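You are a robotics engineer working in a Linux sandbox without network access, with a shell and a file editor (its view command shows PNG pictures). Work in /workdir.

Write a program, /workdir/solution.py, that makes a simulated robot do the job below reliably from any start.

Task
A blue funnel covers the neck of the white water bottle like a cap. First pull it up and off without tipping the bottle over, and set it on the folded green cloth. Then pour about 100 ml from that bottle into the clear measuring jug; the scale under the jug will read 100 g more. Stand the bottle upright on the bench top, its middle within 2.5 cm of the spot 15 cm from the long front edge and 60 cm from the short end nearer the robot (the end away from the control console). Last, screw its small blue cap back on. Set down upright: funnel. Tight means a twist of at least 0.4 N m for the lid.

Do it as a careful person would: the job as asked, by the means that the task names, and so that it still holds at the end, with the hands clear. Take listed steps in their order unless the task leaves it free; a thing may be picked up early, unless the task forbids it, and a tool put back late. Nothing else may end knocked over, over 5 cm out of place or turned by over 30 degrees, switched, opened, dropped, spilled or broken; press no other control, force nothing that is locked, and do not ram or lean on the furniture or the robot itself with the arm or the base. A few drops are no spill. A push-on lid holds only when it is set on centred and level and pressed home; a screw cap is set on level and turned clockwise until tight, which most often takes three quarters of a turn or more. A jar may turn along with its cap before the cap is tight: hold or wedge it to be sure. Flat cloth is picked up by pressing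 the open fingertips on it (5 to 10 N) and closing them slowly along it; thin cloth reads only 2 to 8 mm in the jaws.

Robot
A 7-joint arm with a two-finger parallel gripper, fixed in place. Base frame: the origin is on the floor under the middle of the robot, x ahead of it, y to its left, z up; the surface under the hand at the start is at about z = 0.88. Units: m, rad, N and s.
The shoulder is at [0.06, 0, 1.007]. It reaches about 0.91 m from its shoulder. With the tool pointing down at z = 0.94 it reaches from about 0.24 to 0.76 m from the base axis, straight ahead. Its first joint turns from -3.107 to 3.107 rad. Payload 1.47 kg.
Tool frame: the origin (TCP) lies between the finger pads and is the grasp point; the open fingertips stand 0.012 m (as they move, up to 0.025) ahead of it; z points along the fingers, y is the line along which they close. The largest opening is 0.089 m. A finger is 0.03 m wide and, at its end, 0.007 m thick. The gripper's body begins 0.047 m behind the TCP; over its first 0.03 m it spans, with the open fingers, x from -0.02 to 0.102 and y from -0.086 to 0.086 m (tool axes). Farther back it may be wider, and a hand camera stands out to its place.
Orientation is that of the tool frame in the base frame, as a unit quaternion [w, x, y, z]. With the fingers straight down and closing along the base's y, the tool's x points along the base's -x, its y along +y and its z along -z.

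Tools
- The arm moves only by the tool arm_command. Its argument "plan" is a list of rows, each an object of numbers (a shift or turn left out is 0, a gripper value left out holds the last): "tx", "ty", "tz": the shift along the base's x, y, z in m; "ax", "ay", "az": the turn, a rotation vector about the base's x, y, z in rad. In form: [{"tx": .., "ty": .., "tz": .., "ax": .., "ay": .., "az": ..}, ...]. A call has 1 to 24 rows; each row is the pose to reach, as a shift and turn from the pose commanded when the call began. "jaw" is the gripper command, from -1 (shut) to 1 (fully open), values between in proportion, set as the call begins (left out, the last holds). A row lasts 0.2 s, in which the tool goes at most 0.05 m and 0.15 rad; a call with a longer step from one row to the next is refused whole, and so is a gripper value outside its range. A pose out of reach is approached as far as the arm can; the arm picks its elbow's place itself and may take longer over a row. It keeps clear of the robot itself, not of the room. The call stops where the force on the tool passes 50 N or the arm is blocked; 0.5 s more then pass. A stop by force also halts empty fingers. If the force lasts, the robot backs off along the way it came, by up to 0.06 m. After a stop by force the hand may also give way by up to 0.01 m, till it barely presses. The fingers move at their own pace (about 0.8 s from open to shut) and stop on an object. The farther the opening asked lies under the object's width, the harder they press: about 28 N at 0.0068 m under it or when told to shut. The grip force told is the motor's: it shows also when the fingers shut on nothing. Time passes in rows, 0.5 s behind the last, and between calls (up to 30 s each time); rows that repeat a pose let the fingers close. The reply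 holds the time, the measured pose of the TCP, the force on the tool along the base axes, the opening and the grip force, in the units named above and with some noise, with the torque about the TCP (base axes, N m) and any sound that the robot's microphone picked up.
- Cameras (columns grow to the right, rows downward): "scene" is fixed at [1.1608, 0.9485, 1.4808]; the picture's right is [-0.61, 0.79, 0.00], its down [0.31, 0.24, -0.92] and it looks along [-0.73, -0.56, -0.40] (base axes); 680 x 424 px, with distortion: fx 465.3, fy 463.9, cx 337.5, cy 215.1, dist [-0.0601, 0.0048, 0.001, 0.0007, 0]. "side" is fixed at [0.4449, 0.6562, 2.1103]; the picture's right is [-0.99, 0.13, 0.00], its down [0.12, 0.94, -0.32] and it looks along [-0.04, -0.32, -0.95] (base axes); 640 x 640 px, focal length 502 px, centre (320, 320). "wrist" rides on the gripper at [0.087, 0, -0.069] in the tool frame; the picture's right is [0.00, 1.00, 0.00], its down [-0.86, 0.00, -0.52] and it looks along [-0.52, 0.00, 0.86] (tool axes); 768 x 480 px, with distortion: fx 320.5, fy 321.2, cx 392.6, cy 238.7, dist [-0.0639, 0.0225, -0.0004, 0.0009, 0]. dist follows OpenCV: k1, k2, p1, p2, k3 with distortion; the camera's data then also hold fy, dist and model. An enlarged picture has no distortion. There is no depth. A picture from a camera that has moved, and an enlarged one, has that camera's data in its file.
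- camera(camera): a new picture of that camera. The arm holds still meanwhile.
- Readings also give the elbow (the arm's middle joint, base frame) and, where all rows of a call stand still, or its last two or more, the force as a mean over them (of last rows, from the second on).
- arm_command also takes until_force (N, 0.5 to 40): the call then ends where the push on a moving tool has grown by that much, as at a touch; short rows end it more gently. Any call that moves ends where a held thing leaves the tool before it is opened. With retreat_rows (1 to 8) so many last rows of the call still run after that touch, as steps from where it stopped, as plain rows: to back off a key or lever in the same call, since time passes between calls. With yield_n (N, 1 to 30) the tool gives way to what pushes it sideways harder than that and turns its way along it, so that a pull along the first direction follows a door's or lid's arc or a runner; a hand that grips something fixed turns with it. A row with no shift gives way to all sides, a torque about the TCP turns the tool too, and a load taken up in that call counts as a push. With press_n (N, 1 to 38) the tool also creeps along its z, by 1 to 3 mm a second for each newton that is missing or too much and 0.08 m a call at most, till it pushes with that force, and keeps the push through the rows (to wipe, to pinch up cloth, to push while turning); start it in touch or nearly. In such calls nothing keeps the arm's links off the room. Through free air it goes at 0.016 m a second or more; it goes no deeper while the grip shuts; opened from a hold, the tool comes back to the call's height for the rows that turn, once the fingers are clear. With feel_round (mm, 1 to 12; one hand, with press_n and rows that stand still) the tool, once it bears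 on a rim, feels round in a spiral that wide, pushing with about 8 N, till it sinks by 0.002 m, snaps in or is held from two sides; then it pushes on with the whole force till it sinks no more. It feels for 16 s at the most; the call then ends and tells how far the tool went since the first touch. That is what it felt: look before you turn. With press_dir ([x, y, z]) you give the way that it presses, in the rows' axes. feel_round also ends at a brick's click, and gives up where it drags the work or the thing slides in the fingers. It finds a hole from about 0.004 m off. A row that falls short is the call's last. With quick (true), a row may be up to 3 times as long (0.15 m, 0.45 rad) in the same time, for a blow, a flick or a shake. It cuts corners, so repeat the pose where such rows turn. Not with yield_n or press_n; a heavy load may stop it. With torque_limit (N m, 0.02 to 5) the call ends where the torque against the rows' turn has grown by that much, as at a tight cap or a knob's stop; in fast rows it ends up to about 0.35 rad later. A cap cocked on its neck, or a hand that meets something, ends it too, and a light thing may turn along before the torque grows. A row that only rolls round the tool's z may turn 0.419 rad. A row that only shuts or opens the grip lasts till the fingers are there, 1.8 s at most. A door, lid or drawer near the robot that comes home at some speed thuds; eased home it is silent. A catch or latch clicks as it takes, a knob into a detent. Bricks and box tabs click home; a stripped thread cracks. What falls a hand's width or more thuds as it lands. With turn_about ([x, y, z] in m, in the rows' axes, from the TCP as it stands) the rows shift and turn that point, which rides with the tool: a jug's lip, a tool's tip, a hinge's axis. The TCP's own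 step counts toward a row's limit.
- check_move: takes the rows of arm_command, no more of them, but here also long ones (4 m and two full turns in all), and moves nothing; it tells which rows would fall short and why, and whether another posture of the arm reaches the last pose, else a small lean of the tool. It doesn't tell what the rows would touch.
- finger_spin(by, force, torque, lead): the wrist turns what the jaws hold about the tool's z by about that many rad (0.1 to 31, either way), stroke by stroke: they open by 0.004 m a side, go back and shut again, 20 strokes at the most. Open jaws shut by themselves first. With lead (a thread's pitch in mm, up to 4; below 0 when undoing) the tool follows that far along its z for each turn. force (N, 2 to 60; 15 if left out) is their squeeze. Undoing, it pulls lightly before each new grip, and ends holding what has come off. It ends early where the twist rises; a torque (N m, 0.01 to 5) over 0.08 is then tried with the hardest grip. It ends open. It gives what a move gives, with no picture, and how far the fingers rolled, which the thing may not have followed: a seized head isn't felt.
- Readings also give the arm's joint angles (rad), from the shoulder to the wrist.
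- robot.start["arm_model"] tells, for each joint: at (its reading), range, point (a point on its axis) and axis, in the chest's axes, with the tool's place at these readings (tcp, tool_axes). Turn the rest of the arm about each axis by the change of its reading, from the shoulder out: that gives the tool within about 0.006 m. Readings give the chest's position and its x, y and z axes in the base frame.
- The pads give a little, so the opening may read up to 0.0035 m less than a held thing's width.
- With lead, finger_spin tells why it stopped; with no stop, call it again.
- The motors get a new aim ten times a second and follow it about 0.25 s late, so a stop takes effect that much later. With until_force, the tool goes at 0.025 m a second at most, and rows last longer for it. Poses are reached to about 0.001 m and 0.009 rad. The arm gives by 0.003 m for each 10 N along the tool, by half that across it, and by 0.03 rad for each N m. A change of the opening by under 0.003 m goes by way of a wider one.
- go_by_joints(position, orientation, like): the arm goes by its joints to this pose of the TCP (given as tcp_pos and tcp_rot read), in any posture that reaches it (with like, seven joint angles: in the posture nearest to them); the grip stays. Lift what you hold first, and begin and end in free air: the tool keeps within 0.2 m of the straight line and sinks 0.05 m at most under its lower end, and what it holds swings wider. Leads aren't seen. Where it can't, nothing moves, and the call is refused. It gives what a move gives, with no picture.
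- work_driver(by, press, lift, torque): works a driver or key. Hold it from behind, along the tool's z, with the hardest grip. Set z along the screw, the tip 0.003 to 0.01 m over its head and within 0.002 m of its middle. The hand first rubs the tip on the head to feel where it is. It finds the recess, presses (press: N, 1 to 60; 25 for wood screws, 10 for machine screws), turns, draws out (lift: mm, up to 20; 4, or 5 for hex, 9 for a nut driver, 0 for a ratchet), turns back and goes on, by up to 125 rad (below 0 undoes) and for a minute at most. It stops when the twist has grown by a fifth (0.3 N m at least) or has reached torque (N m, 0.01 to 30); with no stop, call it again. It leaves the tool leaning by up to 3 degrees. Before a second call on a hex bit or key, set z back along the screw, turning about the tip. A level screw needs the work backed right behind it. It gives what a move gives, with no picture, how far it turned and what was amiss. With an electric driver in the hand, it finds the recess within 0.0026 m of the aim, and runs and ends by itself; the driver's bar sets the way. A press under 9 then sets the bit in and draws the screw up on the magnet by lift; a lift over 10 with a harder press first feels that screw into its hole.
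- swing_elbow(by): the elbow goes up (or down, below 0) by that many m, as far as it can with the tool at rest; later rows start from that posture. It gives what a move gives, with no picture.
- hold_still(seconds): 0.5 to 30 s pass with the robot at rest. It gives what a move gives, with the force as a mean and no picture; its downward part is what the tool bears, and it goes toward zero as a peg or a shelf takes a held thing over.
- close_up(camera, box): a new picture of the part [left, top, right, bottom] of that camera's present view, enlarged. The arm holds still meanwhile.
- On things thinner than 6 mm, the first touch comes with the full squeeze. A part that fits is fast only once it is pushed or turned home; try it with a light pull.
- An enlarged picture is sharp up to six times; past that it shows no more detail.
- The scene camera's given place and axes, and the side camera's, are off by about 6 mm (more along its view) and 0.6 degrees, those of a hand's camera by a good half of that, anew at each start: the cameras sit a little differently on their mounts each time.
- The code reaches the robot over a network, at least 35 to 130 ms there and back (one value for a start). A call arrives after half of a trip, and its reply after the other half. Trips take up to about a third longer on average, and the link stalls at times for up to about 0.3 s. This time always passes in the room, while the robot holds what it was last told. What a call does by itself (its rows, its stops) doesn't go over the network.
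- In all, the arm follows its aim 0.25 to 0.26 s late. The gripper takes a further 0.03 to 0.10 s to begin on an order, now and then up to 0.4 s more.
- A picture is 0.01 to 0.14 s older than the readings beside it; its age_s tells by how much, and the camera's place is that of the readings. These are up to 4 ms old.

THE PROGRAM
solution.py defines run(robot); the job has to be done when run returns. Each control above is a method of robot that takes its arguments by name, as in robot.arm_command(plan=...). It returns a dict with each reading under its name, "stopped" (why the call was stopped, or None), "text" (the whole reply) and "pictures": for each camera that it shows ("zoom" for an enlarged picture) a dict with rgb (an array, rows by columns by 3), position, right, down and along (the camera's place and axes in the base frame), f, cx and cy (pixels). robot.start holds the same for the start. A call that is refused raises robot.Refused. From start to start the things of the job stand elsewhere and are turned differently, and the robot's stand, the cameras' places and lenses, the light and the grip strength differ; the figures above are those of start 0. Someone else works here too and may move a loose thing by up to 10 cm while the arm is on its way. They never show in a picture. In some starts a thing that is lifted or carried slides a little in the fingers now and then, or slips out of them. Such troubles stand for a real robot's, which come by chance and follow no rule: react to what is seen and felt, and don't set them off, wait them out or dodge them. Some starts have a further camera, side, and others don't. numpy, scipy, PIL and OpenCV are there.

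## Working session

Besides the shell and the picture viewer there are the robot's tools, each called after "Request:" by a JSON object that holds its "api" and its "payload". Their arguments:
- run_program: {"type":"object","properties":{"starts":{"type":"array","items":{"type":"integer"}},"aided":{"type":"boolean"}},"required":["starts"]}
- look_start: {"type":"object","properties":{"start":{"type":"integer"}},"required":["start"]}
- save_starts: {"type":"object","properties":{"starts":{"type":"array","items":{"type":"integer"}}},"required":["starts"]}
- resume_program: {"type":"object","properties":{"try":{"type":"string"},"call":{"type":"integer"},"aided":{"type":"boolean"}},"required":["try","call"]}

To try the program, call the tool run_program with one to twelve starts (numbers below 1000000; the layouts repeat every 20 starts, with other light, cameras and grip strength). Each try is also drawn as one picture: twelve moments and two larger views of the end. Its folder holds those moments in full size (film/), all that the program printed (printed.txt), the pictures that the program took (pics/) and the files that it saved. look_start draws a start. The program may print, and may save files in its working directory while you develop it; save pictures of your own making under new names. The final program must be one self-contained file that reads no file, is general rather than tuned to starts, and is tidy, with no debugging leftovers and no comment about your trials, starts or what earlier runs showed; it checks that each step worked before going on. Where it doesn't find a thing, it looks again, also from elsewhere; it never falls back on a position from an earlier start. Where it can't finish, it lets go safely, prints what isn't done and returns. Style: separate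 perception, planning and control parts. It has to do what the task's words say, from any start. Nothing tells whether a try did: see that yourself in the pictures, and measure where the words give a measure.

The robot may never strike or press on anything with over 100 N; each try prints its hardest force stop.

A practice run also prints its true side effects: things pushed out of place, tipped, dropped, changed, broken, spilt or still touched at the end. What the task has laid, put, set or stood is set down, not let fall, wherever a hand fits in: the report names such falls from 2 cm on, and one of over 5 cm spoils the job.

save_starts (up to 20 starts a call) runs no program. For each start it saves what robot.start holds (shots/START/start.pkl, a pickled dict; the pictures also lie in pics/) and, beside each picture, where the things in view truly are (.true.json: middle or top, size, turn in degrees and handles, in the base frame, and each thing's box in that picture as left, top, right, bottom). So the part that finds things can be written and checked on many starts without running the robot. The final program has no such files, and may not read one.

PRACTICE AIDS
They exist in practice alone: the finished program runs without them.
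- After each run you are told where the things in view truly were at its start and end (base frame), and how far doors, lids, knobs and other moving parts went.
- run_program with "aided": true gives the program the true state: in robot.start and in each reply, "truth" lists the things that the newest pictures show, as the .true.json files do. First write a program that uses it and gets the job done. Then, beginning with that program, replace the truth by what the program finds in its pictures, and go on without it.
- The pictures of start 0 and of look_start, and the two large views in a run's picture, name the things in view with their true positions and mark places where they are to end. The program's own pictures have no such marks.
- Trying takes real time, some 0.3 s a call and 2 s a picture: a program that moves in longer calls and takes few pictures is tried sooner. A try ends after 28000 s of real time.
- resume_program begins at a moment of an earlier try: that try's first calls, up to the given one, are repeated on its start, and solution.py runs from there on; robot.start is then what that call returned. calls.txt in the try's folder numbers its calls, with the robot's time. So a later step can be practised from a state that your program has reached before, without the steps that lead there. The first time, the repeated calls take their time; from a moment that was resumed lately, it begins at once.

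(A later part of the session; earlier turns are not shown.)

```bash
cd /workdir && cat src/c_things.py
```

```text
# ======================================================================================
# Perception: the things
# ======================================================================================

WORK_AREA = (np.array([0.3, 0.0, 0.0]), 0.95)


def level_grid(centre, z, xs, ys, angle=0.0):
    """Points on a level: xs along the angle by column, ys to its left by row."""
    return (at_height(centre, z) + xs[None, :, None] * heading(angle) + ys[:, None, None] * heading(angle + np.pi / 2))


def square_grid(area, z, step):
    centre, half = area
    steps = np.arange(-half, half, step)
    return level_grid(centre, z, steps, steps)


def annulus(inner, outer):
    size = int(np.ceil(outer))
    distance = np.hypot(*np.mgrid[-size:size + 1, -size:size + 1])
    kernel = ((distance >= inner) & (distance <= outer)).astype(np.float32)
    return kernel / kernel.sum()


def peaks(score, least, spacing, count):
    """Rows and columns of the highest local maxima."""
    score = score.astype(np.float32)
    top = (score >= cv2.dilate(score, np.ones((spacing, spacing), np.uint8))) & (score > least)
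    found = []
    for cell in sorted(zip(*np.nonzero(top)), key=lambda cell: -score[cell]):
        if len(found) < count and all(apart(cell, other) > spacing / 2 for other in found):
            found.append(cell)
    return found


def outline_gaps(place, rays, foot, profile):
    """By how much rays pass outside the outline of an upright round thing."""
    heights, radii = np.array(profile).T
    levels = np.union1d(heights, np.arange(heights[0], heights[-1], 0.002))
    reach = (foot[2] + levels - place[2])[None, :] / np.minimum(rays[:, 2:], -1e-3)
    across = place[:2] + reach[..., None] * rays[:, None, :2] - foot[:2]
    return (norm(across, axis=2) - np.interp(levels, heights, radii)).min(1)


def blue_outline(picture):
    """Pixels on the border of the blue patches, leaving out where the hand cuts them."""
    border = picture.blue - cv2.erode(picture.blue, cv2.getStructuringElement(cv2.MORPH_CROSS, (3, 3)))
    return np.argwhere(border * picture.free > 0)[:, ::-1].astype(float)


def fit_round(picture, foot, profile, blurred=True):
    """Fits a round blue thing to the outline near foot; gives its foot and the share of outline points that agree.

    A blurred outline may lie a little outside or inside the true one.
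    """
    radius = max(r for _, r in profile)
    rays, guess = picture.rays(blue_outline(picture)), np.array([foot[0], foot[1], 0.0])

    def gaps(x):
        return np.r_[outline_gaps(picture.place, rays, at_height(x, foot[2]), profile) - blurred * x[2], 3 * x[2]]

    for gate in (0.45 * radius, 0.2 * radius):
        rays = rays[np.abs(gaps(guess * [1, 1, 0])[:-1]) < gate]
        rays = rays[::1 + len(rays) // 300]
        if len(rays) < 20:
            return foot, 0.0
        guess = least_squares(gaps, guess, loss="cauchy", f_scale=0.001, x_scale=0.001).x
    return at_height(guess, foot[2]), float(np.mean(np.abs(gaps(guess * [1, 1, 0])) < 0.002))


def round_candidates(picture, profile, foot_z):
    """Feet of patches that are blue about as far as this profile reaches, and no farther."""
    step = profile[0][1] / 5
    grid = square_grid(WORK_AREA, foot_z + (profile[0][0] + profile[1][0]) / 2, step)
    seen = picture.sees(grid).astype(np.float32)
    blue = picture.sample(picture.blue, grid) * seen
    clear = 5 + 0.008 / step
    inside, outside = [cv2.filter2D(blue, -1, kernel) / np.maximum(cv2.filter2D(seen, -1, kernel), 0.7)
                       for kernel in (annulus(0, 4.5), annulus(clear, clear + 2))]
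    return [at_height(grid[cell], foot_z) for cell in peaks(inside - outside, 0.4, 9, 4)]


def round_likeness(picture, foot, profile):
    """The share of blue within the thing's outline less that just outside it; 0 if under half of it is in view."""
    radius = max(r for _, r in profile)
    box = np.stack(np.meshgrid([-1.5 * radius, 1.5 * radius], [-1.5 * radius, 1.5 * radius], [0, profile[-1][0]]), -1)
    corners = np.clip(picture.project(foot + box.reshape(-1, 3)), -picture.size, 2 * picture.size)
    pixels = np.stack(np.meshgrid(*np.linspace(corners.min(0), corners.max(0), 70).T), -1).astype(np.float32)
    free, blue = [cv2.remap(image, pixels, None, cv2.INTER_NEAREST).ravel() > 0 for image in (picture.free, picture.blue)]
    gaps = outline_gaps(picture.place, picture.rays(pixels), foot, profile) / radius
    inside, outside = gaps < -0.05, (gaps > 0.1) & (gaps < 0.5)
    if (inside & free).sum() <= 0.5 * inside.sum() or not (outside & free).any():
        return 0.0
    return blue[inside & free].mean() - blue[outside & free].mean()


def find_round(pictures, profile, heights):
    """The foot of the upright round blue thing with this profile that stands at one of these heights; or None."""
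    best, best_score = None, 0.0
    for picture, z in product(pictures, heights):
        for guess in round_candidates(picture, profile, z):
            foot, agreement = fit_round(picture, guess, profile)
            likeness = round_likeness(picture, foot, profile) if agreement > 0.6 else 0.0
            if likeness > 0.88 and agreement * likeness > best_score:
                best, best_score = foot, agreement * likeness
    return best


def find_funnel(pictures):
    return find_round(pictures, FUNNEL_PROFILE, BENCH_Z + np.array([FUNNEL_SEAT, CLOTH_HEIGHT, 0.0]))


def find_cap(pictures):
    return find_round(pictures, CAP_PROFILE, [BENCH_Z])


def find_held_cap(picture, hang):
    """The foot of the cap that hangs this far under the downward tool; or None.

    Only deep blue counts, since the cap tints what lies close under it.
    """
    deep = copy.copy(picture)
    deep.blue = (picture.blueness > 0.63 * np.median(picture.blueness[picture.blue > 0])).astype(np.uint8)
    foot, agreement = fit_round(deep, picture.tcp - hang * UP, CAP_PROFILE, blurred=False)
    return foot if agreement > 0.6 else None


def find_capped_bottle(pictures):
    """The foot of the standing bottle with its cap on; or None."""
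    foot = find_round(pictures, CAPPED_PROFILE, [BENCH_Z + RING_HEIGHT])
    return None if foot is None else at_height(foot, BENCH_Z)


def ring_gaps(place, rays, middle, up):
    """By how much rays pass outside the outline of the blue ring on the bottle's neck."""
    side = unit(np.cross(up, rays[0] + [0.1, 0.2, 0.3]))
    angles, radius = rad(np.arange(0, 360, 2))[:, None], RING_RADIUS - RING_TUBE
    circle = middle - place + radius * (np.cos(angles) * side + np.sin(angles) * np.cross(up, side))
    distance = np.sqrt(np.maximum((circle ** 2).sum(1) - (rays @ circle.T) ** 2, 1e-12)).min(1)
    slope = (rays @ up)[:, None]
    through = norm(rays * ((middle - place) @ up) - slope * (middle - place), axis=1) < radius * np.abs(slope[:, 0])
    return np.where(through, -distance, distance) - RING_TUBE


def likeliest_ring(picture, up, plausible):
    """The middle of the ring round up whose near half shows as a thin blue band, among plausible places; or None."""
    radius = RING_RADIUS - RING_TUBE
    depth = cv2.distanceTransform(picture.blue * picture.free, cv2.DIST_L2, 3)
    pixels = np.argwhere((depth > 0) & (depth + 1 > cv2.dilate(depth, np.ones((5, 5), np.uint8))))
    if len(pixels) == 0:
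        return None
    distances = np.geomspace(0.04, 0.9, 100)
    tube = np.outer(depth[tuple(pixels.T)], distances) / picture.focal[0]
    pixel, distance = np.nonzero((tube > 0.4 * RING_TUBE) & (tube < 2.2 * RING_TUBE))
    rays = picture.rays(pixels[:, ::-1])[pixel]
    away = unit(rays - np.outer(rays @ up, up))
    middles = picture.place + rays * distances[distance, None] + radius * away
    keep = np.nonzero(plausible(middles))[0]
    if len(keep) == 0:
        return None
    keep = keep[::1 + len(keep) // 30000]
    rays, away, middles = rays[keep, None], away[keep, None], middles[keep, None]
    angles = rad(np.linspace(-80, 80, 11))[:, None]
    outward = np.sin(angles) * np.cross(up, away) - np.cos(angles) * away
    band, aside = middles + radius * outward, 2 * RING_TUBE * unit(np.cross(rays, np.cross(up, outward)))
    ends = middles + (radius + 2 * RING_TUBE) * outward[:, [0, -1]]
    on, above, below, beyond = [picture.sample(picture.blue * picture.free, points).mean(1)
                                for points in (band, band + aside, band - aside, ends)]
    score = on - 0.6 * (above + below) - 0.15 * beyond
    return middles[score.argmax(), 0] if score.max() > 0.6 else None


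def fit_ring(picture, ring_of, guess, steps):
    """Fits the unknowns, from which ring_of gives the ring's middle and axis, to the blue outline; or None."""
    rays = picture.rays(blue_outline(picture))
    rays = rays[norm(np.cross(rays, ring_of(guess)[0] - picture.place), axis=1) < 1.5 * RING_RADIUS]
    rays, guess = rays[::1 + len(rays) // 500], np.array(guess, float)
    for gate in (1.0, 0.6, 0.5):
        near = rays[np.abs(ring_gaps(picture.place, rays, *ring_of(guess))) < gate * RING_TUBE]
        if len(near) < 15:
            return None
        guess += steps * least_squares(lambda x: ring_gaps(picture.place, near, *ring_of(guess + steps * x)),
                                       np.zeros(len(guess)), loss="cauchy", f_scale=0.0003).x
    return guess


def find_bottle(pictures):
    """The foot of the open bottle standing on the bench, found by its blue ring; or None.

    From above, the ring's known height tells how far it is; from the side, its width does.
    """
    z = BENCH_Z + RING_HEIGHT
    for picture in pictures:
        middle = likeliest_ring(picture, UP, lambda m: np.abs(m[:, 2] - z) < 0.003 + 0.025 * norm(m - picture.place, axis=1))
        if middle is None:
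            continue
        guess = picture.on_level(picture.project(middle), z)[0, :2] if picture.place[2] - z > 0.08 else middle
        fit = fit_ring(picture, lambda x: (np.r_[x, z][:3], UP), guess, 0.001)
        if fit is not None:
            return at_height(fit, BENCH_Z)
    return None


def find_held_ring(picture, pitch):
    """For a bottle in the hand: its ring in the tool frame and the tool's pitch that holds it upright; or None."""
    def ring_of(x):
        return picture.tcp + picture.tool @ x[:3], picture.tool @ tool_axes(0.0, x[3])[2]

    def in_hand(middles):
        return (np.abs((middles - picture.tcp) @ picture.tool - [0.07, 0, 0]) < [0.05, 0.008, 0.04]).all(1)

    for guess in around(pitch, 0, -7, 7, -14, 14):
        middle = likeliest_ring(picture, ring_of([0, 0, 0, guess])[1], in_hand)
        if middle is not None:
            fit = fit_ring(picture, ring_of, np.r_[(middle - picture.tcp) @ picture.tool, guess], np.r_[[0.001] * 3, 0.03])
            return None if fit is None else (fit[:3], fit[3])
    return None


def find_cloth(pictures):
    """The middle of the top of the flat, square, evenly green patch, which may have a blue thing on it; or None."""
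    step = 0.004
    grid = square_grid(WORK_AREA, BENCH_Z + 0.7 * CLOTH_HEIGHT, step)
    seen = [picture.sees(grid) & (picture.sample(picture.blue, grid) < 0.5) for picture in pictures]
    green = sum(picture.sample(picture.green, grid) * mask for picture, mask in zip(pictures, seen))
    shade = sum(picture.sample(picture.rgb[..., 1], grid) * mask for picture, mask in zip(pictures, seen))
    seen = sum(seen)
    labels = cv2.connectedComponents((green > 0.5 * seen).astype(np.uint8))[1]
    best, least_misfit = None, 1.0
    for label in np.nonzero(np.bincount(labels.ravel())[1:] * step ** 2 > 0.3 * CLOTH_SIDE ** 2)[0] + 1:
        patch = (labels == label).astype(np.uint8)
        middle, sides, _ = cv2.minAreaRect(grid[patch > 0][:, :2].astype(np.float32))
        hull = cv2.fillConvexPoly(np.zeros_like(patch), cv2.convexHull(cv2.findNonZero(patch)), 1)
        covered = (patch | hull * (seen == 0)).sum() * step ** 2 / np.prod(sides)
        core = cv2.erode(patch, np.ones((3, 3), np.uint8)) > 0
        low, high = np.percentile(shade[core] / seen[core], [8, 92])
        misfit = max(np.abs(np.array(sides) - CLOTH_SIDE).max() / 0.025, (1 - covered) / 0.2, (1 - low / high) / 0.4)
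        if misfit < least_misfit:
            best, least_misfit = at_height(middle, BENCH_Z + CLOTH_HEIGHT), misfit
    return best


def find_jug(pictures, near):
    """The middle of the rim of the jug that stands near a place, found from the circles of rim and foot; or None."""
    step, plate_z = 0.002, BENCH_Z + SCALE_HEIGHT
    total, visible = 0.0, 0.0
    for z, radius in ((plate_z + JUG_HEIGHT, JUG_RADIUS - 0.001), (plate_z + 0.003, JUG_FOOT_RADIUS - 0.001)):
        grid = square_grid((near, 0.12 + JUG_RADIUS), z, step)
        ring = annulus(radius / step - 1.2, radius / step + 1.2)
        rows, columns = np.indices(ring.shape) - len(ring) // 2
        facing = np.exp(2j * np.arctan2(rows, columns)) * ring
        for picture in pictures:
            gy, gx = np.gradient(cv2.GaussianBlur(picture.sample(picture.grey, grid), (0, 0), 0.7))
            seen = cv2.erode(picture.sees(grid).astype(np.float32), np.ones((5, 5), np.uint8))
            edge = (gx + 1j * gy) ** 2 / (gx ** 2 + gy ** 2 + 4) * seen
            total = total + cv2.filter2D(edge.real, -1, facing.real) + cv2.filter2D(edge.imag, -1, facing.imag)
            visible = visible + cv2.filter2D(seen, -1, ring)
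    score = total / np.maximum(visible, 1.0)
    cell = np.unravel_index(score.argmax(), score.shape)
    return at_height(grid[cell], plate_z + JUG_HEIGHT) if score[cell] > 0.5 else None


def find_display(pictures):
    """The middle of the scale's display, a pale green oblong on dark ground, and its way of reading; or None."""
    z = BENCH_Z + SCALE_HEIGHT
    best, least_misfit = None, 1.0
    for picture in pictures:
        r, g, b = cv2.split(cv2.GaussianBlur(picture.rgb, (0, 0), 0.7))
        reach = int(0.04 * picture.focal[0] / max(picture.place[2] - z, 0.1)) // 2 * 2 + 1
        brightest = cv2.dilate(cv2.blur(g, (3, 3)), np.ones((reach // 2, reach // 2), np.uint8))
        ground = cv2.morphologyEx(g, cv2.MORPH_OPEN, np.ones((reach, reach), np.uint8))
        lit = (g > (brightest + ground) / 2) & (g > 1.15 * ground) & (picture.free > 0)
        for contour in cv2.findContours(lit.astype(np.uint8), cv2.RETR_LIST, cv2.CHAIN_APPROX_NONE)[0]:
            if len(contour) < 40:
                continue
            hull = cv2.convexHull(contour)
            outline = picture.on_level(hull, z)[:, :2].astype(np.float32)
            middle, sides, angle = cv2.minAreaRect(outline)
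            misfit = max(np.abs(np.sort(sides)[::-1] - DISPLAY_SIZE).max() / 0.007,
                         (1 - cv2.contourArea(outline) / (np.prod(sides) + 1e-9)) / 0.2)
            if misfit < least_misfit:
                inside = (cv2.fillConvexPoly(np.zeros(g.shape, np.uint8), hull, 1) > 0) & lit
                if 0.015 < np.median(((g - np.maximum(r, b)) / (g + 1))[inside]) < 0.2:
                    along = rad(angle if sides[0] > sides[1] else angle + 90)
                    along += np.pi * (heading(along + np.pi / 2)[:2] @ middle < 0)
                    best, least_misfit = (at_height(middle, z), along), misfit
    return best


def read_scale(picture, display):
    """The grams that an enlarged picture of the display shows, or None."""
    middle, along = display
    fine = DIGIT_PITCH / 4
    grid = level_grid(middle, middle[2], np.arange(-106, 70) * fine, -np.arange(-46, 32) * fine, along)
    ink = -cv2.GaussianBlur(picture.sample(picture.grey, grid), (0, 0), 1.5)
    windows = np.lib.stride_tricks.sliding_window_view(ink, (49, 33))[..., ::4, ::4]
    patterns = np.array([[int(shade, 16) for shade in line] for line in DIGIT_PATTERNS.split()], float)
    match = standardised(windows.reshape(*windows.shape[:2], -1)) @ standardised(patterns).T
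    likeness = match.max(2)
    line = np.unravel_index(likeness.argmax(), likeness.shape)[0]
    cells = sorted((cell for cell in peaks(likeness, 0.87, 49, 4) if abs(cell[0] - line) <= 3), key=lambda cell: cell[1])
    if len(cells) < 3 or np.abs(np.diff([column for _, column in cells]) - DIGIT_ADVANCE / fine).max() > 4:
        return None
    return int("".join(str(match[cell].argmax()) for cell in cells))


def standardised(rows):
    rows = rows - rows.mean(-1, keepdims=True)
    return rows / (norm(rows, axis=-1, keepdims=True) + 1e-6)


def edge_evidence(pictures, centre, angle, along, across):
    """For each offset across, how well the pictures show a straight edge along the angle at the bench's height."""
    grid = level_grid(centre, BENCH_Z, along, across, angle)
    total, views = np.zeros(grid.shape[:2]), np.zeros(grid.shape[:2])
    for picture in pictures:
        shade = np.log(picture.sample(picture.rgb, grid) + 10)
        tones = np.dstack([shade.mean(2), 2 * (shade[..., 2] - shade[..., 0])])
        slope = np.gradient(cv2.GaussianBlur(tones, (3, 5), 0), axis=0)
        steady = norm(cv2.blur(slope, (21, 1)), axis=2)
        busiest = cv2.dilate(cv2.blur(norm(slope, axis=2), (21, 1)), np.ones((5, 1), np.uint8))
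        seen = cv2.erode(picture.sees(grid).astype(np.uint8), np.ones((5, 5), np.uint8))
        total += (steady / (busiest + 0.002)) ** 2 * seen
        views += seen
    return np.exp(np.log((total + 0.02) / (views + 0.25)).mean(1))


def main_direction(pictures):
    """The direction, up to quarter turns, in which most level lines run."""
    grid = square_grid(WORK_AREA, BENCH_Z, 0.004)
    votes = np.zeros(180)
    for picture in pictures:
        gy, gx = np.gradient(cv2.GaussianBlur(picture.sample(picture.grey, grid), (0, 0), 1.5))
        seen = cv2.erode(picture.sees(grid).astype(np.uint8), np.ones((9, 9), np.uint8)) > 0
        votes += np.histogram(np.arctan2(gy, gx)[seen] % (np.pi / 2), 180, (0, np.pi / 2),
                              weights=np.minimum(np.hypot(gx, gy), 8)[seen])[0]
    votes = sum(np.roll(votes, shift) for shift in range(-3, 4))
    return (votes.argmax() + 0.5) * np.pi / 360


def find_bench(pictures, things):
    """The bench's corner at the near short end, the way along the front edge and the way inward; or None.

    The front edge runs between the robot and the things on the bench, and the short end lies beyond them.
    """
    things = np.array([at_height(thing, 0) for thing in things])
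    quarters = main_direction(pictures) + np.arange(4) * np.pi / 2
    inward = max(quarters, key=lambda angle: (things @ heading(angle)).min())
    best = (0.0, None, None)
    for angle in inward - np.pi / 2 + rad(np.arange(-2, 2.1, 0.25)):
        span = things @ heading(angle)
        offsets = np.arange(0.12, (things @ heading(angle + np.pi / 2)).min() - 0.02, 0.002)
        if len(offsets) < 10:
            return None
        evidence = edge_evidence(pictures, np.zeros(3), angle, np.arange(span.min() - 0.1, span.max() + 0.1, 0.004), offsets)
        best = max(best, (evidence.max(), angle, offsets[evidence.argmax()]), key=lambda entry: entry[0])
    front_evidence, angle, front = best
    if front_evidence < 0.3:
        return None
    inward, left = heading(angle + np.pi / 2), -heading(angle)
    offsets = np.arange(-1.0, 1.0, 0.002)
    evidence = edge_evidence(pictures, front * inward, angle + np.pi / 2, np.arange(0.01, 0.45, 0.004), offsets)
    span = things @ left
    evidence[(offsets > span.min() - 0.08) & (offsets < span.max() + 0.08)] = 0
    end = offsets[evidence.argmax()]
    if evidence.max() < 0.35:
        return None
    return at_height(front * inward + end * left, BENCH_Z), left * np.sign(span.mean() - end), inward
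```

```bash
cd /workdir && cat src/d_plan.py src/e_ctl.py
```

```text
# ======================================================================================
# Planning: where the arm can go
# ======================================================================================

# Balls that fill the hand, in the tool frame: x, y, z and radius.
HAND_BALLS = np.array([[0, 0, -0.13, 0.045], [0, 0, -0.09, 0.04], [0.045, 0, -0.08, 0.03], [0.08, 0, -0.075, 0.028],
                       [0.075, 0.03, -0.075, 0.025], [0.075, -0.03, -0.075, 0.025],
                       [0, 0.055, -0.06, 0.028], [0, -0.055, -0.06, 0.028]])


@dataclass
class Room:
    """What the arm must keep off: the bench behind its front edge, and things as (middle of the top, radius)."""
    things: list
    corner: np.ndarray = None
    inward: np.ndarray = None

    def clearance(self, centres, radii):
        over = centres[:, 2] - BENCH_Z - SCALE_HEIGHT / 2
        before = -1.0 if self.corner is None else (self.corner - centres) @ self.inward
        gaps = [np.maximum(over, before)]
        for top, radius in self.things:
            beside, above = norm(centres[:, :2] - top[:2], axis=1) - radius, centres[:, 2] - top[2]
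            gaps.append(np.hypot(np.maximum(beside, 0), np.maximum(above, 0)))
        return (np.min(gaps, axis=0) - radii).min()


@dataclass
class Way:
    """A route (poses joined by straight moves) that serves a choice, with its least margin and its end postures."""
    choice: object
    route: list
    margin: float
    first: np.ndarray
    last: np.ndarray


class ArmModel:
    """The arm's kinematics, to judge routes before going them."""

    def __init__(self, start):
        model, chest = start["arm_model"], np.array(start["chest position"])
        self.rest, self.limits = np.array(model["at"]), np.array(model["range"])
        self.points = np.array(model["point"]) + chest
        self.directions = np.array(model["axis"]) / norm(model["axis"], axis=1)[:, None]
        self.tcp, self.tool = np.array(model["tcp"]) + chest, np.array(model["tool_axes"]).T
        self.shoulder = self.points[1]

    def radial(self, point):
        return bearing(point - self.shoulder)

    def forward(self, joints):
        """The tool's pose, the joints' places and the Jacobian (turns weighted as at 0.3 m)."""
        rotation, shift = np.eye(3), np.zeros(3)
        points, directions = np.empty((7, 3)), np.empty((7, 3))
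        for i, angle in enumerate(joints - self.rest):
            points[i], directions[i] = rotation @ self.points[i] + shift, rotation @ self.directions[i]
            rotation = rotation @ turn(self.directions[i] * angle)
            shift = points[i] - rotation @ self.points[i]
        tcp = rotation @ self.tcp + shift
        return (tcp, rotation @ self.tool), points, np.vstack([np.cross(directions, tcp - points).T, 0.3 * directions.T])

    def solve(self, pose, joints, easing=0):
        """Joints for a pose, or None. For some rounds the elbow is eased upward and the joints off their limits."""
        for attempt in range(easing + 15):
            (tcp, tool), points, jacobian = self.forward(joints)
            error = np.r_[pose[0] - tcp, 0.3 * turn_vector(pose[1] @ tool.T)]
            if attempt >= easing and np.abs(error).max() < 1e-3:
                return joints
            inverse = jacobian.T @ np.linalg.inv(jacobian @ jacobian.T + 1e-4 * np.eye(6))
            change = inverse @ error
            if attempt < easing:
                wish = np.clip(joints, self.limits[:, 0] + 0.5, self.limits[:, 1] - 0.5) - joints
                wish[:3] += np.cross(jacobian[3:, :3].T / 0.3, points[3] - points[:3])[:, 2]
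                change += wish - inverse @ jacobian @ wish
            change *= min(1.0, 0.4 / (np.abs(change).max() + 1e-9))
            joints = np.clip(joints + change, self.limits[:, 0] + 0.03, self.limits[:, 1] - 0.03)
        return None

    def postures(self, pose):
        """Elbow-up postures for a pose, with the wrist bent down, left and right."""
        found = []
        for side in (0, 1, -1):
            joints = np.array([self.radial(pose[0]) + 0.6 * side, -0.2, 0.0, 2.0, -1.4 * side, 1.3, 0.0])
            tool = self.forward(joints)[0][1]
            joints[6] = bearing(tool.T @ pose[1][:, 0])
            joints = self.solve(pose, joints, easing=25)
            if joints is not None and all(np.abs(joints - other).max() > 0.5 for other in found):
                found.append(joints)
        return found

    def margin(self, joints, room):
        """1 or more for a posture well off things, limits, a straight arm and wrist; 0 or less for one that won't do."""
        (tcp, tool), points, _ = self.forward(joints)
        elbow, wrist = points[3], points[5]
        centres = np.vstack([np.linspace(elbow, wrist, 6), points[6], tcp + HAND_BALLS[:, :3] @ tool.T])
        radii = np.r_[np.full(7, 0.055), HAND_BALLS[:, 3]]
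        trunk = norm(centres[5:] - np.minimum(self.shoulder, at_height(self.shoulder, 0) + centres[5:, 2:] * UP), axis=1)
        return min(room.clearance(centres, radii) / 0.025, (trunk - radii[5:] - 0.08).min() / 0.03,
                   np.abs(self.limits - joints[:, None]).min() / 0.25, (joints[3] - 0.3) / 0.3, 0.2 + abs(joints[5]) / 0.5)

    def follow(self, joints, route, room):
        """The least margin along a route that begins in this posture, and the last posture."""
        least, pose = np.inf, self.forward(joints)[0]
        for goal in route:
            for pose in steps_between(pose, goal, 0.05, 0.2):
                joints = self.solve(pose, joints, easing=1)
                least = -1.0 if joints is None else min(least, self.margin(joints, room))
                if least <= 0:
                    return least, None
        return least, joints

    def judged(self, options, room, joints=None):
        """Each (choice, route) as a Way, begun in the given posture or else in each posture at its first pose."""
        for choice, route in options:
            for first in self.postures(route[0]) if joints is None else [joints]:
                margin, last = self.follow(first, route, room)
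                yield Way(choice, route, margin, first, last)


def best_first(ways):
    """The ways that will do: those with ample margin in the given order, then the rest by their margin."""
    tight = []
    for way in ways:
        if way.margin >= 1:
            yield way
        elif way.margin > 0:
            tight.append(way)
    yield from sorted(tight, key=lambda way: -way.margin)


# ======================================================================================
# Planning: the poses of the job
# ======================================================================================

FUNNEL_GRIP_HEIGHT = 0.11
BOTTLE_GRIP_HEIGHT, BOTTLE_GRIP_PITCH, BOTTLE_CARRY_LIFT = 0.09, rad(5), 0.175
FINGERTIP = 0.0225
CAP_GRIP_HEIGHT = FINGERTIP + 0.004


def raised(pose, z):
    return at_height(pose[0], max(pose[0][2], z)), pose[1]


def survey_poses(model):
    """Views over all that lies ahead, then views with the wrist rolled, which show up errors of the camera's mount."""
    foot = at_height(model.shoulder, BENCH_Z)
    wide = [(foot + 0.36 * heading(azimuth) + 0.5 * UP, tool_axes(azimuth, rad(45))) for azimuth in rad([-45, 65, 10])]
    middle = foot + 0.42 * heading(rad(10)) + 0.4 * UP, tool_axes(rad(10), rad(80))
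    return wide + [rolled(middle, angle) for angle in rad([-90, 90, 155])]


def view_options(model, target, distance, lowest, swing=0):
    """Poses, none under the lowest height, that aim the tool and so the camera at a target."""
    for pitch in rad([60, 75, 45, 30]):
        for azimuth in around(model.radial(target) + rad(swing), 0, 25, -25):
            pose = backed((target, tool_axes(azimuth, pitch)), max(distance, (lowest - target[2]) / np.sin(pitch)))
            yield pose, [pose]


def search_targets(model, last_seen):
    """Places to aim at, each with a swing of the view: round where a thing was last seen, then all over the bench."""
    if last_seen is not None:
        yield from ((last_seen, swing) for swing in (0, 50, -50))
    for radius in (0.5, 0.75):
        for azimuth in rad([0, 35, -35, 70, -70, 100]):
            yield at_height(model.shoulder, BENCH_Z) + radius * heading(azimuth), 0


def funnel_grip(foot, azimuth, pitch):
    return foot + UP * FUNNEL_GRIP_HEIGHT, tool_axes(azimuth, pitch)


def funnel_put_options(model, cloth, pitch, carry_z):
    """Ways to the cloth that begin where it shows beyond the held funnel, and ways to leave it."""
    for azimuth in around(model.radial(cloth), 0, -15, 15, -30, 30):
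        pose = funnel_grip(cloth, azimuth, pitch)
        yield pose, [raised(shifted(pose, -0.2 * heading(azimuth)), carry_z),
                     shifted(pose, 0.06 * UP - 0.03 * heading(azimuth)), shifted(pose, 0.02 * UP), pose, backed(pose, 0.16)]


def funnel_pick_options(model, foot, cloth, safe_z):
    """Grips on the spout, each with the way there and on to the cloth."""
    for pitch in rad([40, 33, 47, 26, 55]):
        for azimuth in around(model.radial(foot), 0, -20, 20, -40, 40):
            grip = funnel_grip(foot, azimuth, pitch)
            far = backed(grip, 0.15)
            lifted = shifted(grip, UP * (0.088 if foot[2] > BENCH_Z + FUNNEL_SEAT / 2 else 0.06))
            onward = next(funnel_put_options(model, cloth, pitch, lifted[0][2]))[1]
            yield grip, [raised(far, safe_z), far, backed(grip, 0.07), grip, lifted] + onward


@dataclass
class BottleHold:
    """How the bottle sits in the hand: its ring in the tool frame, and the tool's pitch that holds it upright."""
    ring: np.ndarray
    pitch: float

    @classmethod
    def intended(cls):
        ring = UP * (RING_HEIGHT - BOTTLE_GRIP_HEIGHT) + 0.004 * heading(0.0)
        return cls(ring @ tool_axes(0.0, BOTTLE_GRIP_PITCH), BOTTLE_GRIP_PITCH)

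    def upright(self, foot, azimuth):
        axes = tool_axes(azimuth, self.pitch)
        return foot + UP * RING_HEIGHT - axes @ self.ring, axes

    def tilted(self, lip, azimuth, toward, tilt):
        tip = turn(np.cross(UP, heading(toward)) * tilt)
        axes = tip @ tool_axes(azimuth, self.pitch)
        ring = lip - tip @ (UP * (BOTTLE_HEIGHT - RING_HEIGHT) + NECK_RADIUS * heading(toward))
        return ring - axes @ self.ring, axes

    def masked(self, picture):
        up = picture.tool @ tool_axes(0.0, self.pitch)[2]
        return picture.hiding(BOTTLE_PROFILE, picture.tcp + picture.tool @ self.ring - up * RING_HEIGHT, up)


@dataclass
class Pour:
    """A way to pour: the bottle tips along toward, while the tool points to one side of that, along azimuth."""
    jug: np.ndarray
    front: np.ndarray
    toward: float
    azimuth: float

    def pose(self, hold, tilt):
        stages = rad([0, 45, 60, 70])
        over = 0.048 + np.interp(tilt, stages, [0.15, 0.08, 0.025, 0.0])
        short = 0.012 + np.interp(tilt, stages, [0.1, 0.05, 0.0, 0.0])
        lip = self.jug + 0.018 * self.front - short * heading(self.toward) + over * UP
        return hold.tilted(lip, self.azimuth, self.toward, tilt)

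    def way(self, hold, start, end):
        count = int(np.ceil(abs(end - start) / rad(10)))
        return [self.pose(hold, tilt) for tilt in np.linspace(start, end, max(count, 1) + 1)[1:]]

    def lookout(self, hold):
        """Where the jug shows beside the upright bottle."""
        side = self.azimuth + rad(60) * np.sign(self.toward - self.azimuth)
        return hold.upright(at_height(self.jug - 0.2 * heading(side), BENCH_Z + BOTTLE_CARRY_LIFT), self.azimuth)

    def route(self, hold):
        return [self.lookout(hold), self.pose(hold, 0.0)] + self.way(hold, 0.0, rad(95))

    def shows(self, hold, picture, display):
        """Whether the display's digits stay in view past the bottle and the jug while the water runs."""
        middle, along = display
        digits = level_grid(middle, middle[2], np.array([-0.031, 0.014]), np.array([-0.012, 0.014]), along)
        for tilt in rad([76, 88]):
            view = hold.masked(picture.as_from(self.pose(hold, tilt)))
            rays = view.rays(view.project(digits))
            if not view.sees(digits).all() or outline_gaps(view.place, rays, self.jug - UP * JUG_HEIGHT, JUG_PROFILE).min() < 0:
                return False
        return True


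def pour_options(hold, jug, display, picture):
    """Ways to pour from the display's side of the scale, first those that keep the display in view."""
    front = -heading(display[1] + np.pi / 2)
    angles = [(-55, 28), (-65, 28), (-45, 28), (-65, 20), (-35, 36), (-25, 40), (-15, 45), (5, -42), (-5, -50), (20, -40),
              (40, -28), (-75, 28), (-85, 28)]
    pours = [Pour(jug, front, *around(bearing(-front), toward, toward + side)) for toward, side in angles]
    pours.sort(key=lambda pour: not pour.shows(hold, picture, display))
    return [(pour, pour.route(hold)) for pour in pours]


def bottle_put_options(model, hold, foot):
    """Ways to stand the held bottle at a place and to leave it; gone backwards, they pick it up."""
    for azimuth in around(model.radial(foot), -55, 55, -40, 40, -70, 70, -25, 25, -85, 85, 0):
        pose = hold.upright(foot, azimuth)
        back = backed(pose, 0.11)
        yield pose, [shifted(pose, UP * BOTTLE_CARRY_LIFT), pose, backed(pose, 0.075),
                     shifted(back, UP * 0.12), shifted(back, UP * 0.21)]


def bottle_pick_ways(model, room, foot, spot, pours):
    """Ways to the bottle from which the arm can go on, without a change of posture, to a pour and to the spot."""
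    hold = BottleHold.intended()
    for pour in model.judged(pours, room):
        if pour.margin > 0:
            pick, put = [next(best_first(model.judged(bottle_put_options(model, hold, place), room, pour.first)), None)
                         for place in (foot, spot)]
            if pick and put:
                yield Way(pick.choice, pick.route[::-1] + pour.route + [pour.route[0]] + put.route,
                          min(pour.margin, pick.margin, put.margin), pick.last, put.last)


def bottle_repick_options(model, foot, spot):
    """Ways to pick the bottle up and stand it on the spot."""
    hold = BottleHold.intended()
    for (grip, leave), (_, put) in zip(bottle_put_options(model, hold, foot), bottle_put_options(model, hold, spot)):
        yield grip, leave[::-1] + put


def cap_grip(foot, azimuth, pitch=np.pi / 2):
    """The pose for the cap. A leaning tool keeps its fingertips as far off the bench as an upright one."""
    axes = tool_axes(azimuth, pitch)
    tips = foot + UP * (CAP_GRIP_HEIGHT - FINGERTIP) + (0.01 * UP + 0.006 * heading(azimuth)) * np.cos(pitch)
    return tips - FINGERTIP * axes[:, 2], axes


def cap_pick_options(model, foot, safe_z):
    """Grips from straight above, each reached by way of two opposite views."""
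    for offset in rad([90, -90, 60, -60, 120, -120, 30, -30, 150, -150]):
        grip = cap_grip(foot, model.radial(foot) + offset)
        views = [rolled(raised(grip, BENCH_Z + BOTTLE_HEIGHT + 0.035), angle * np.sign(offset)) for angle in rad([180, 90, 0])]
        yield grip, [raised(views[0], safe_z)] + views + [backed(grip, 0.06), grip]


def over_neck_options(model, foot, safe_z):
    """The way down to two opposite views of the bottle's top, which leaves the wrist wound back for screwing."""
    views = [cap_grip(foot + (BOTTLE_HEIGHT + 0.03) * UP, azimuth) for azimuth in around(model.radial(foot), -30, 60, 150)]
    yield views[-1], [raised(views[0], safe_z)] + views


def cap_shift_options(model, foot, place, safe_z):
    """Grips, leaning ones too, that take the cap to another place on the bench."""
    for pitch in rad([90, 60, 45]):
        for azimuth in around(model.radial(foot), 0, -45, 45, -90, 90, -135, 135):
            grip, put = cap_grip(foot, azimuth, pitch), cap_grip(place, azimuth, pitch)
            far = backed(grip, 0.17)
            yield grip, [raised(far, safe_z), far, backed(grip, 0.07), grip,
                         shifted(grip, 0.015 * UP), shifted(put, 0.015 * UP), backed(put, 0.17)]


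def free_place(start, taken, room):
    """A place in the bench's front strip, near start and on a straight way from it, well off the taken places."""
    def leeway(place):
        nearest = min(apart(point, other) - min(apart(start, other), 0.1) for other in taken
                      for point in np.linspace(start, place, 10))
        return min(min(apart(place, other) for other in taken), 0.15) + 5 * min(nearest, 0) - 0.1 * apart(place, start)

    places = [start + reach * heading(angle) for reach in (0.06, 0.1, 0.14, 0.18) for angle in rad(np.arange(0, 360, 15))]
    return max(places, key=lambda place: leeway(place) - 10 * max(abs((place - room.corner) @ room.inward - 0.13) - 0.09, 0))


# ======================================================================================
# Control
# ======================================================================================

MOST_ROWS = 24
FULL_OPENING = 0.089
ARM_GIVE = 0.0003


class Arm:
    """Moves the arm to absolute poses, and keeps the latest readings."""

    def __init__(self, robot):
        self.robot = robot
        self.readings = robot.start

    @property
    def pose(self):
        return pose_of(self.readings)

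    @property
    def joints(self):
        return np.array(self.readings["joint angles"])

    @property
    def opening(self):
        return self.readings["gripper_width"]

    @staticmethod
    def _row(change):
        return dict(zip(("tx", "ty", "tz", "ax", "ay", "az"), map(float, change)))

    def _rows(self, poses, origin):
        """Rows for poses; a turn of more than half way round is written as such."""
        rows, rotation = [], np.zeros(3)
        for position, axes in poses:
            short = turn_vector(axes @ origin[1].T)
            rotation = min(short, short - 2 * np.pi * unit(short), key=lambda option: norm(option - rotation))
            rows.append(self._row(np.r_[position - origin[0], rotation]))
        return rows

    def is_at(self, pose, distance, angle):
        return norm(self.pose[0] - pose[0]) < distance and norm(turn_vector(self.pose[1] @ pose[1].T)) < angle

    def send(self, route, step=0.045, angle=0.14, settle=0, **options):
        """Goes along a route as far as it can; gives the reason if the robot stopped it."""
        origin, path = self.pose, []
        for start, end in zip([origin] + route, route):
            path += steps_between(start, end, step, angle)
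        path += route[-1:] * settle
        for first in range(0, len(path), MOST_ROWS):
            part = path[first:first + MOST_ROWS]
            self.readings = self.robot.arm_command(plan=self._rows(part, origin), **options)
            if self.readings["stopped"] or not self.is_at(part[-1], 0.015, 0.1):
                break
            origin = part[-1]
        return self.readings["stopped"]

    def move(self, *route, step=0.045, angle=0.14, settle=2, **options):
        stopped = self.send(list(route), step, angle, settle, **options)
        if not stopped and self.is_at(route[-1], 0.015, 0.1) and not self.is_at(route[-1], 0.005, 0.05):
            self.rest(0.5)
            stopped = self.send(list(route[-1:]), step, angle, settle, **options)
        if stopped or not self.is_at(route[-1], 0.005, 0.05):
            raise Trouble(f"a move did not arrive ({stopped or 'out of reach'})")

    def creep(self, *route):
        """A slow move that gives up at the lightest touch."""
        self.move(*route, step=0.005, until_force=2.5)

    def trim(self, pose):
        """Goes to a pose, and again until the tool stands as near to it as the joints allow."""
        for _ in range(4):
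            self.move(pose, step=0.02)
            if apart(self.pose[0], pose[0]) < 0.0005:
                break

    def touch_down(self, depth, force):
        """Sinks until the hand or what it holds meets something; tells whether it did."""
        return bool(self.send([shifted(self.pose, -depth * UP)], step=0.002, until_force=force))

    def can_go(self, route):
        return "every row is in reach" in self.robot.check_move(plan=self._rows(route[:MOST_ROWS], self.pose))["text"]

    def jump(self, pose, joints):
        """Goes to a pose and posture by the joints; tells whether it got there."""
        x, y, z, w = Rotation.from_matrix(pose[1]).as_quat().tolist()
        try:
            self.readings = self.robot.go_by_joints(position=pose[0].tolist(), orientation=[w, x, y, z], like=joints.tolist())
        except self.robot.Refused:
            return False
        self.rest(0.5)
        return self.is_at(pose, 0.01, 0.05)

    def rest(self, seconds):
        """Holds still; gives the mean force on the tool."""
        self.readings = self.robot.hold_still(seconds=seconds)
        return np.array(self.readings["mean force"])

    def set_jaws(self, opening):
        self.readings = self.robot.arm_command(plan=[{}] * 3, jaw=2 * opening / FULL_OPENING - 1)
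        return self.opening

    def ease_sideways(self):
        """Gives way to a sideways push, such as a grip that closed off centre."""
        push = at_height(self.rest(0.5), 0.0)
        if norm(push) > 1.0:
            self.send([shifted(self.pose, np.clip(ARM_GIVE * push, -0.003, 0.003))], settle=1)

    def twist(self, angle, pace, axis=-UP, **options):
        """Turns the downward tool clockwise by pace a row; tells whether the torque limit ended the turn."""
        turns = np.linspace(0, angle, int(abs(angle) / pace) + 2)[1:]
        self.readings = self.robot.arm_command(plan=[self._row(np.r_[0, 0, 0, axis * a]) for a in turns], **options)
        return "torque" in (self.readings["stopped"] or "")

    def wind_back(self, wrist):
        """Turns the free, downward tool till the last joint reads this angle."""
        self.twist(wrist - self.joints[6], 0.35)

    def twist_gripped(self, angle, force, torque):
        """Turns what the jaws hold while pressing on it; tells whether it met the torque."""
        self.readings = self.robot.arm_command(plan=[{}] * 5, press_n=force)
        met = self.twist(angle, 0.25, press_n=force, torque_limit=torque)
        while (push := self.readings["ft_force"][2]) > 4.0:
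            self.readings = self.robot.arm_command(plan=[{"tz": min(2 * ARM_GIVE * push, 0.02)}] * 2)
        return met

    def twist_pressed(self, angle, force, torque):
        """Turns what the upright fingertips touch by pressing hard on it; tells whether it met the torque.

        The arm bends under the load, so the commanded pose has to lead the tool, both in place and in lean.
        """
        axis, lead, wanted = self.pose[1][:, 2], np.zeros(6), np.r_[-0.007 * UP, 0, 0, 0]
        for _ in range(10):
            push = self._change(wanted - lead)
            lead, lean = wanted, np.cross(self.pose[1][:, 2], -UP)
            if self.readings["stopped"]:
                return False
            if push[2] < 3.0 or (abs(push[2] - force) < 1.0 and norm(push[:2]) < 1.5 and norm(lean) < 0.012):
                break
            next_force = min(force, push[2] + 12, (push[2] + 2 * force) / 3)
            wanted = (lead + np.r_[ARM_GIVE * push[:2], 0, lean]) * min(next_force / push[2], 2.5)
        met = self.twist(angle, 0.04, turn(lead[3:]) @ axis, torque_limit=torque)
        if not self.readings["stopped"]:
            self._change(-lead)
        return met

    def _change(self, by):
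        """Shifts and turns the commanded pose; gives the force on the tool after it."""
        self.readings = self.robot.arm_command(plan=[self._row(by * share) for share in (0.33, 0.67, 1, 1, 1, 1)])
        return np.array(self.readings.get("mean force", self.readings["ft_force"]))


class Eye:
    """Takes pictures with the wrist camera."""

    def __init__(self, robot, arm):
        self.robot, self.arm = robot, arm
        self.latest = Picture(robot.start["pictures"]["wrist"], robot.start, np.zeros(9))

    def look(self):
        self.latest = Picture(self.robot.camera(camera="wrist")["pictures"]["wrist"], self.arm.readings, self.latest.mount)
        return self.latest

    def zoom(self, point, radius):
        """An enlarged picture of what lies within radius of a point."""
        view = self.latest.as_from(self.arm.pose)
        rim = view.project(point + radius * np.vstack([np.eye(3), -np.eye(3)]))
        half = view.size / 2 * np.clip((np.ptp(rim, axis=0) / view.size).max(), 1 / 6, 0.95)
        middle = np.clip(view.project(point), half, view.size - half)
        reply = self.robot.close_up(camera="wrist", box=np.r_[middle - half, middle + half].astype(int).tolist())
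        return Picture(reply["pictures"]["zoom"], self.arm.readings, view.mount, view.balance)
```

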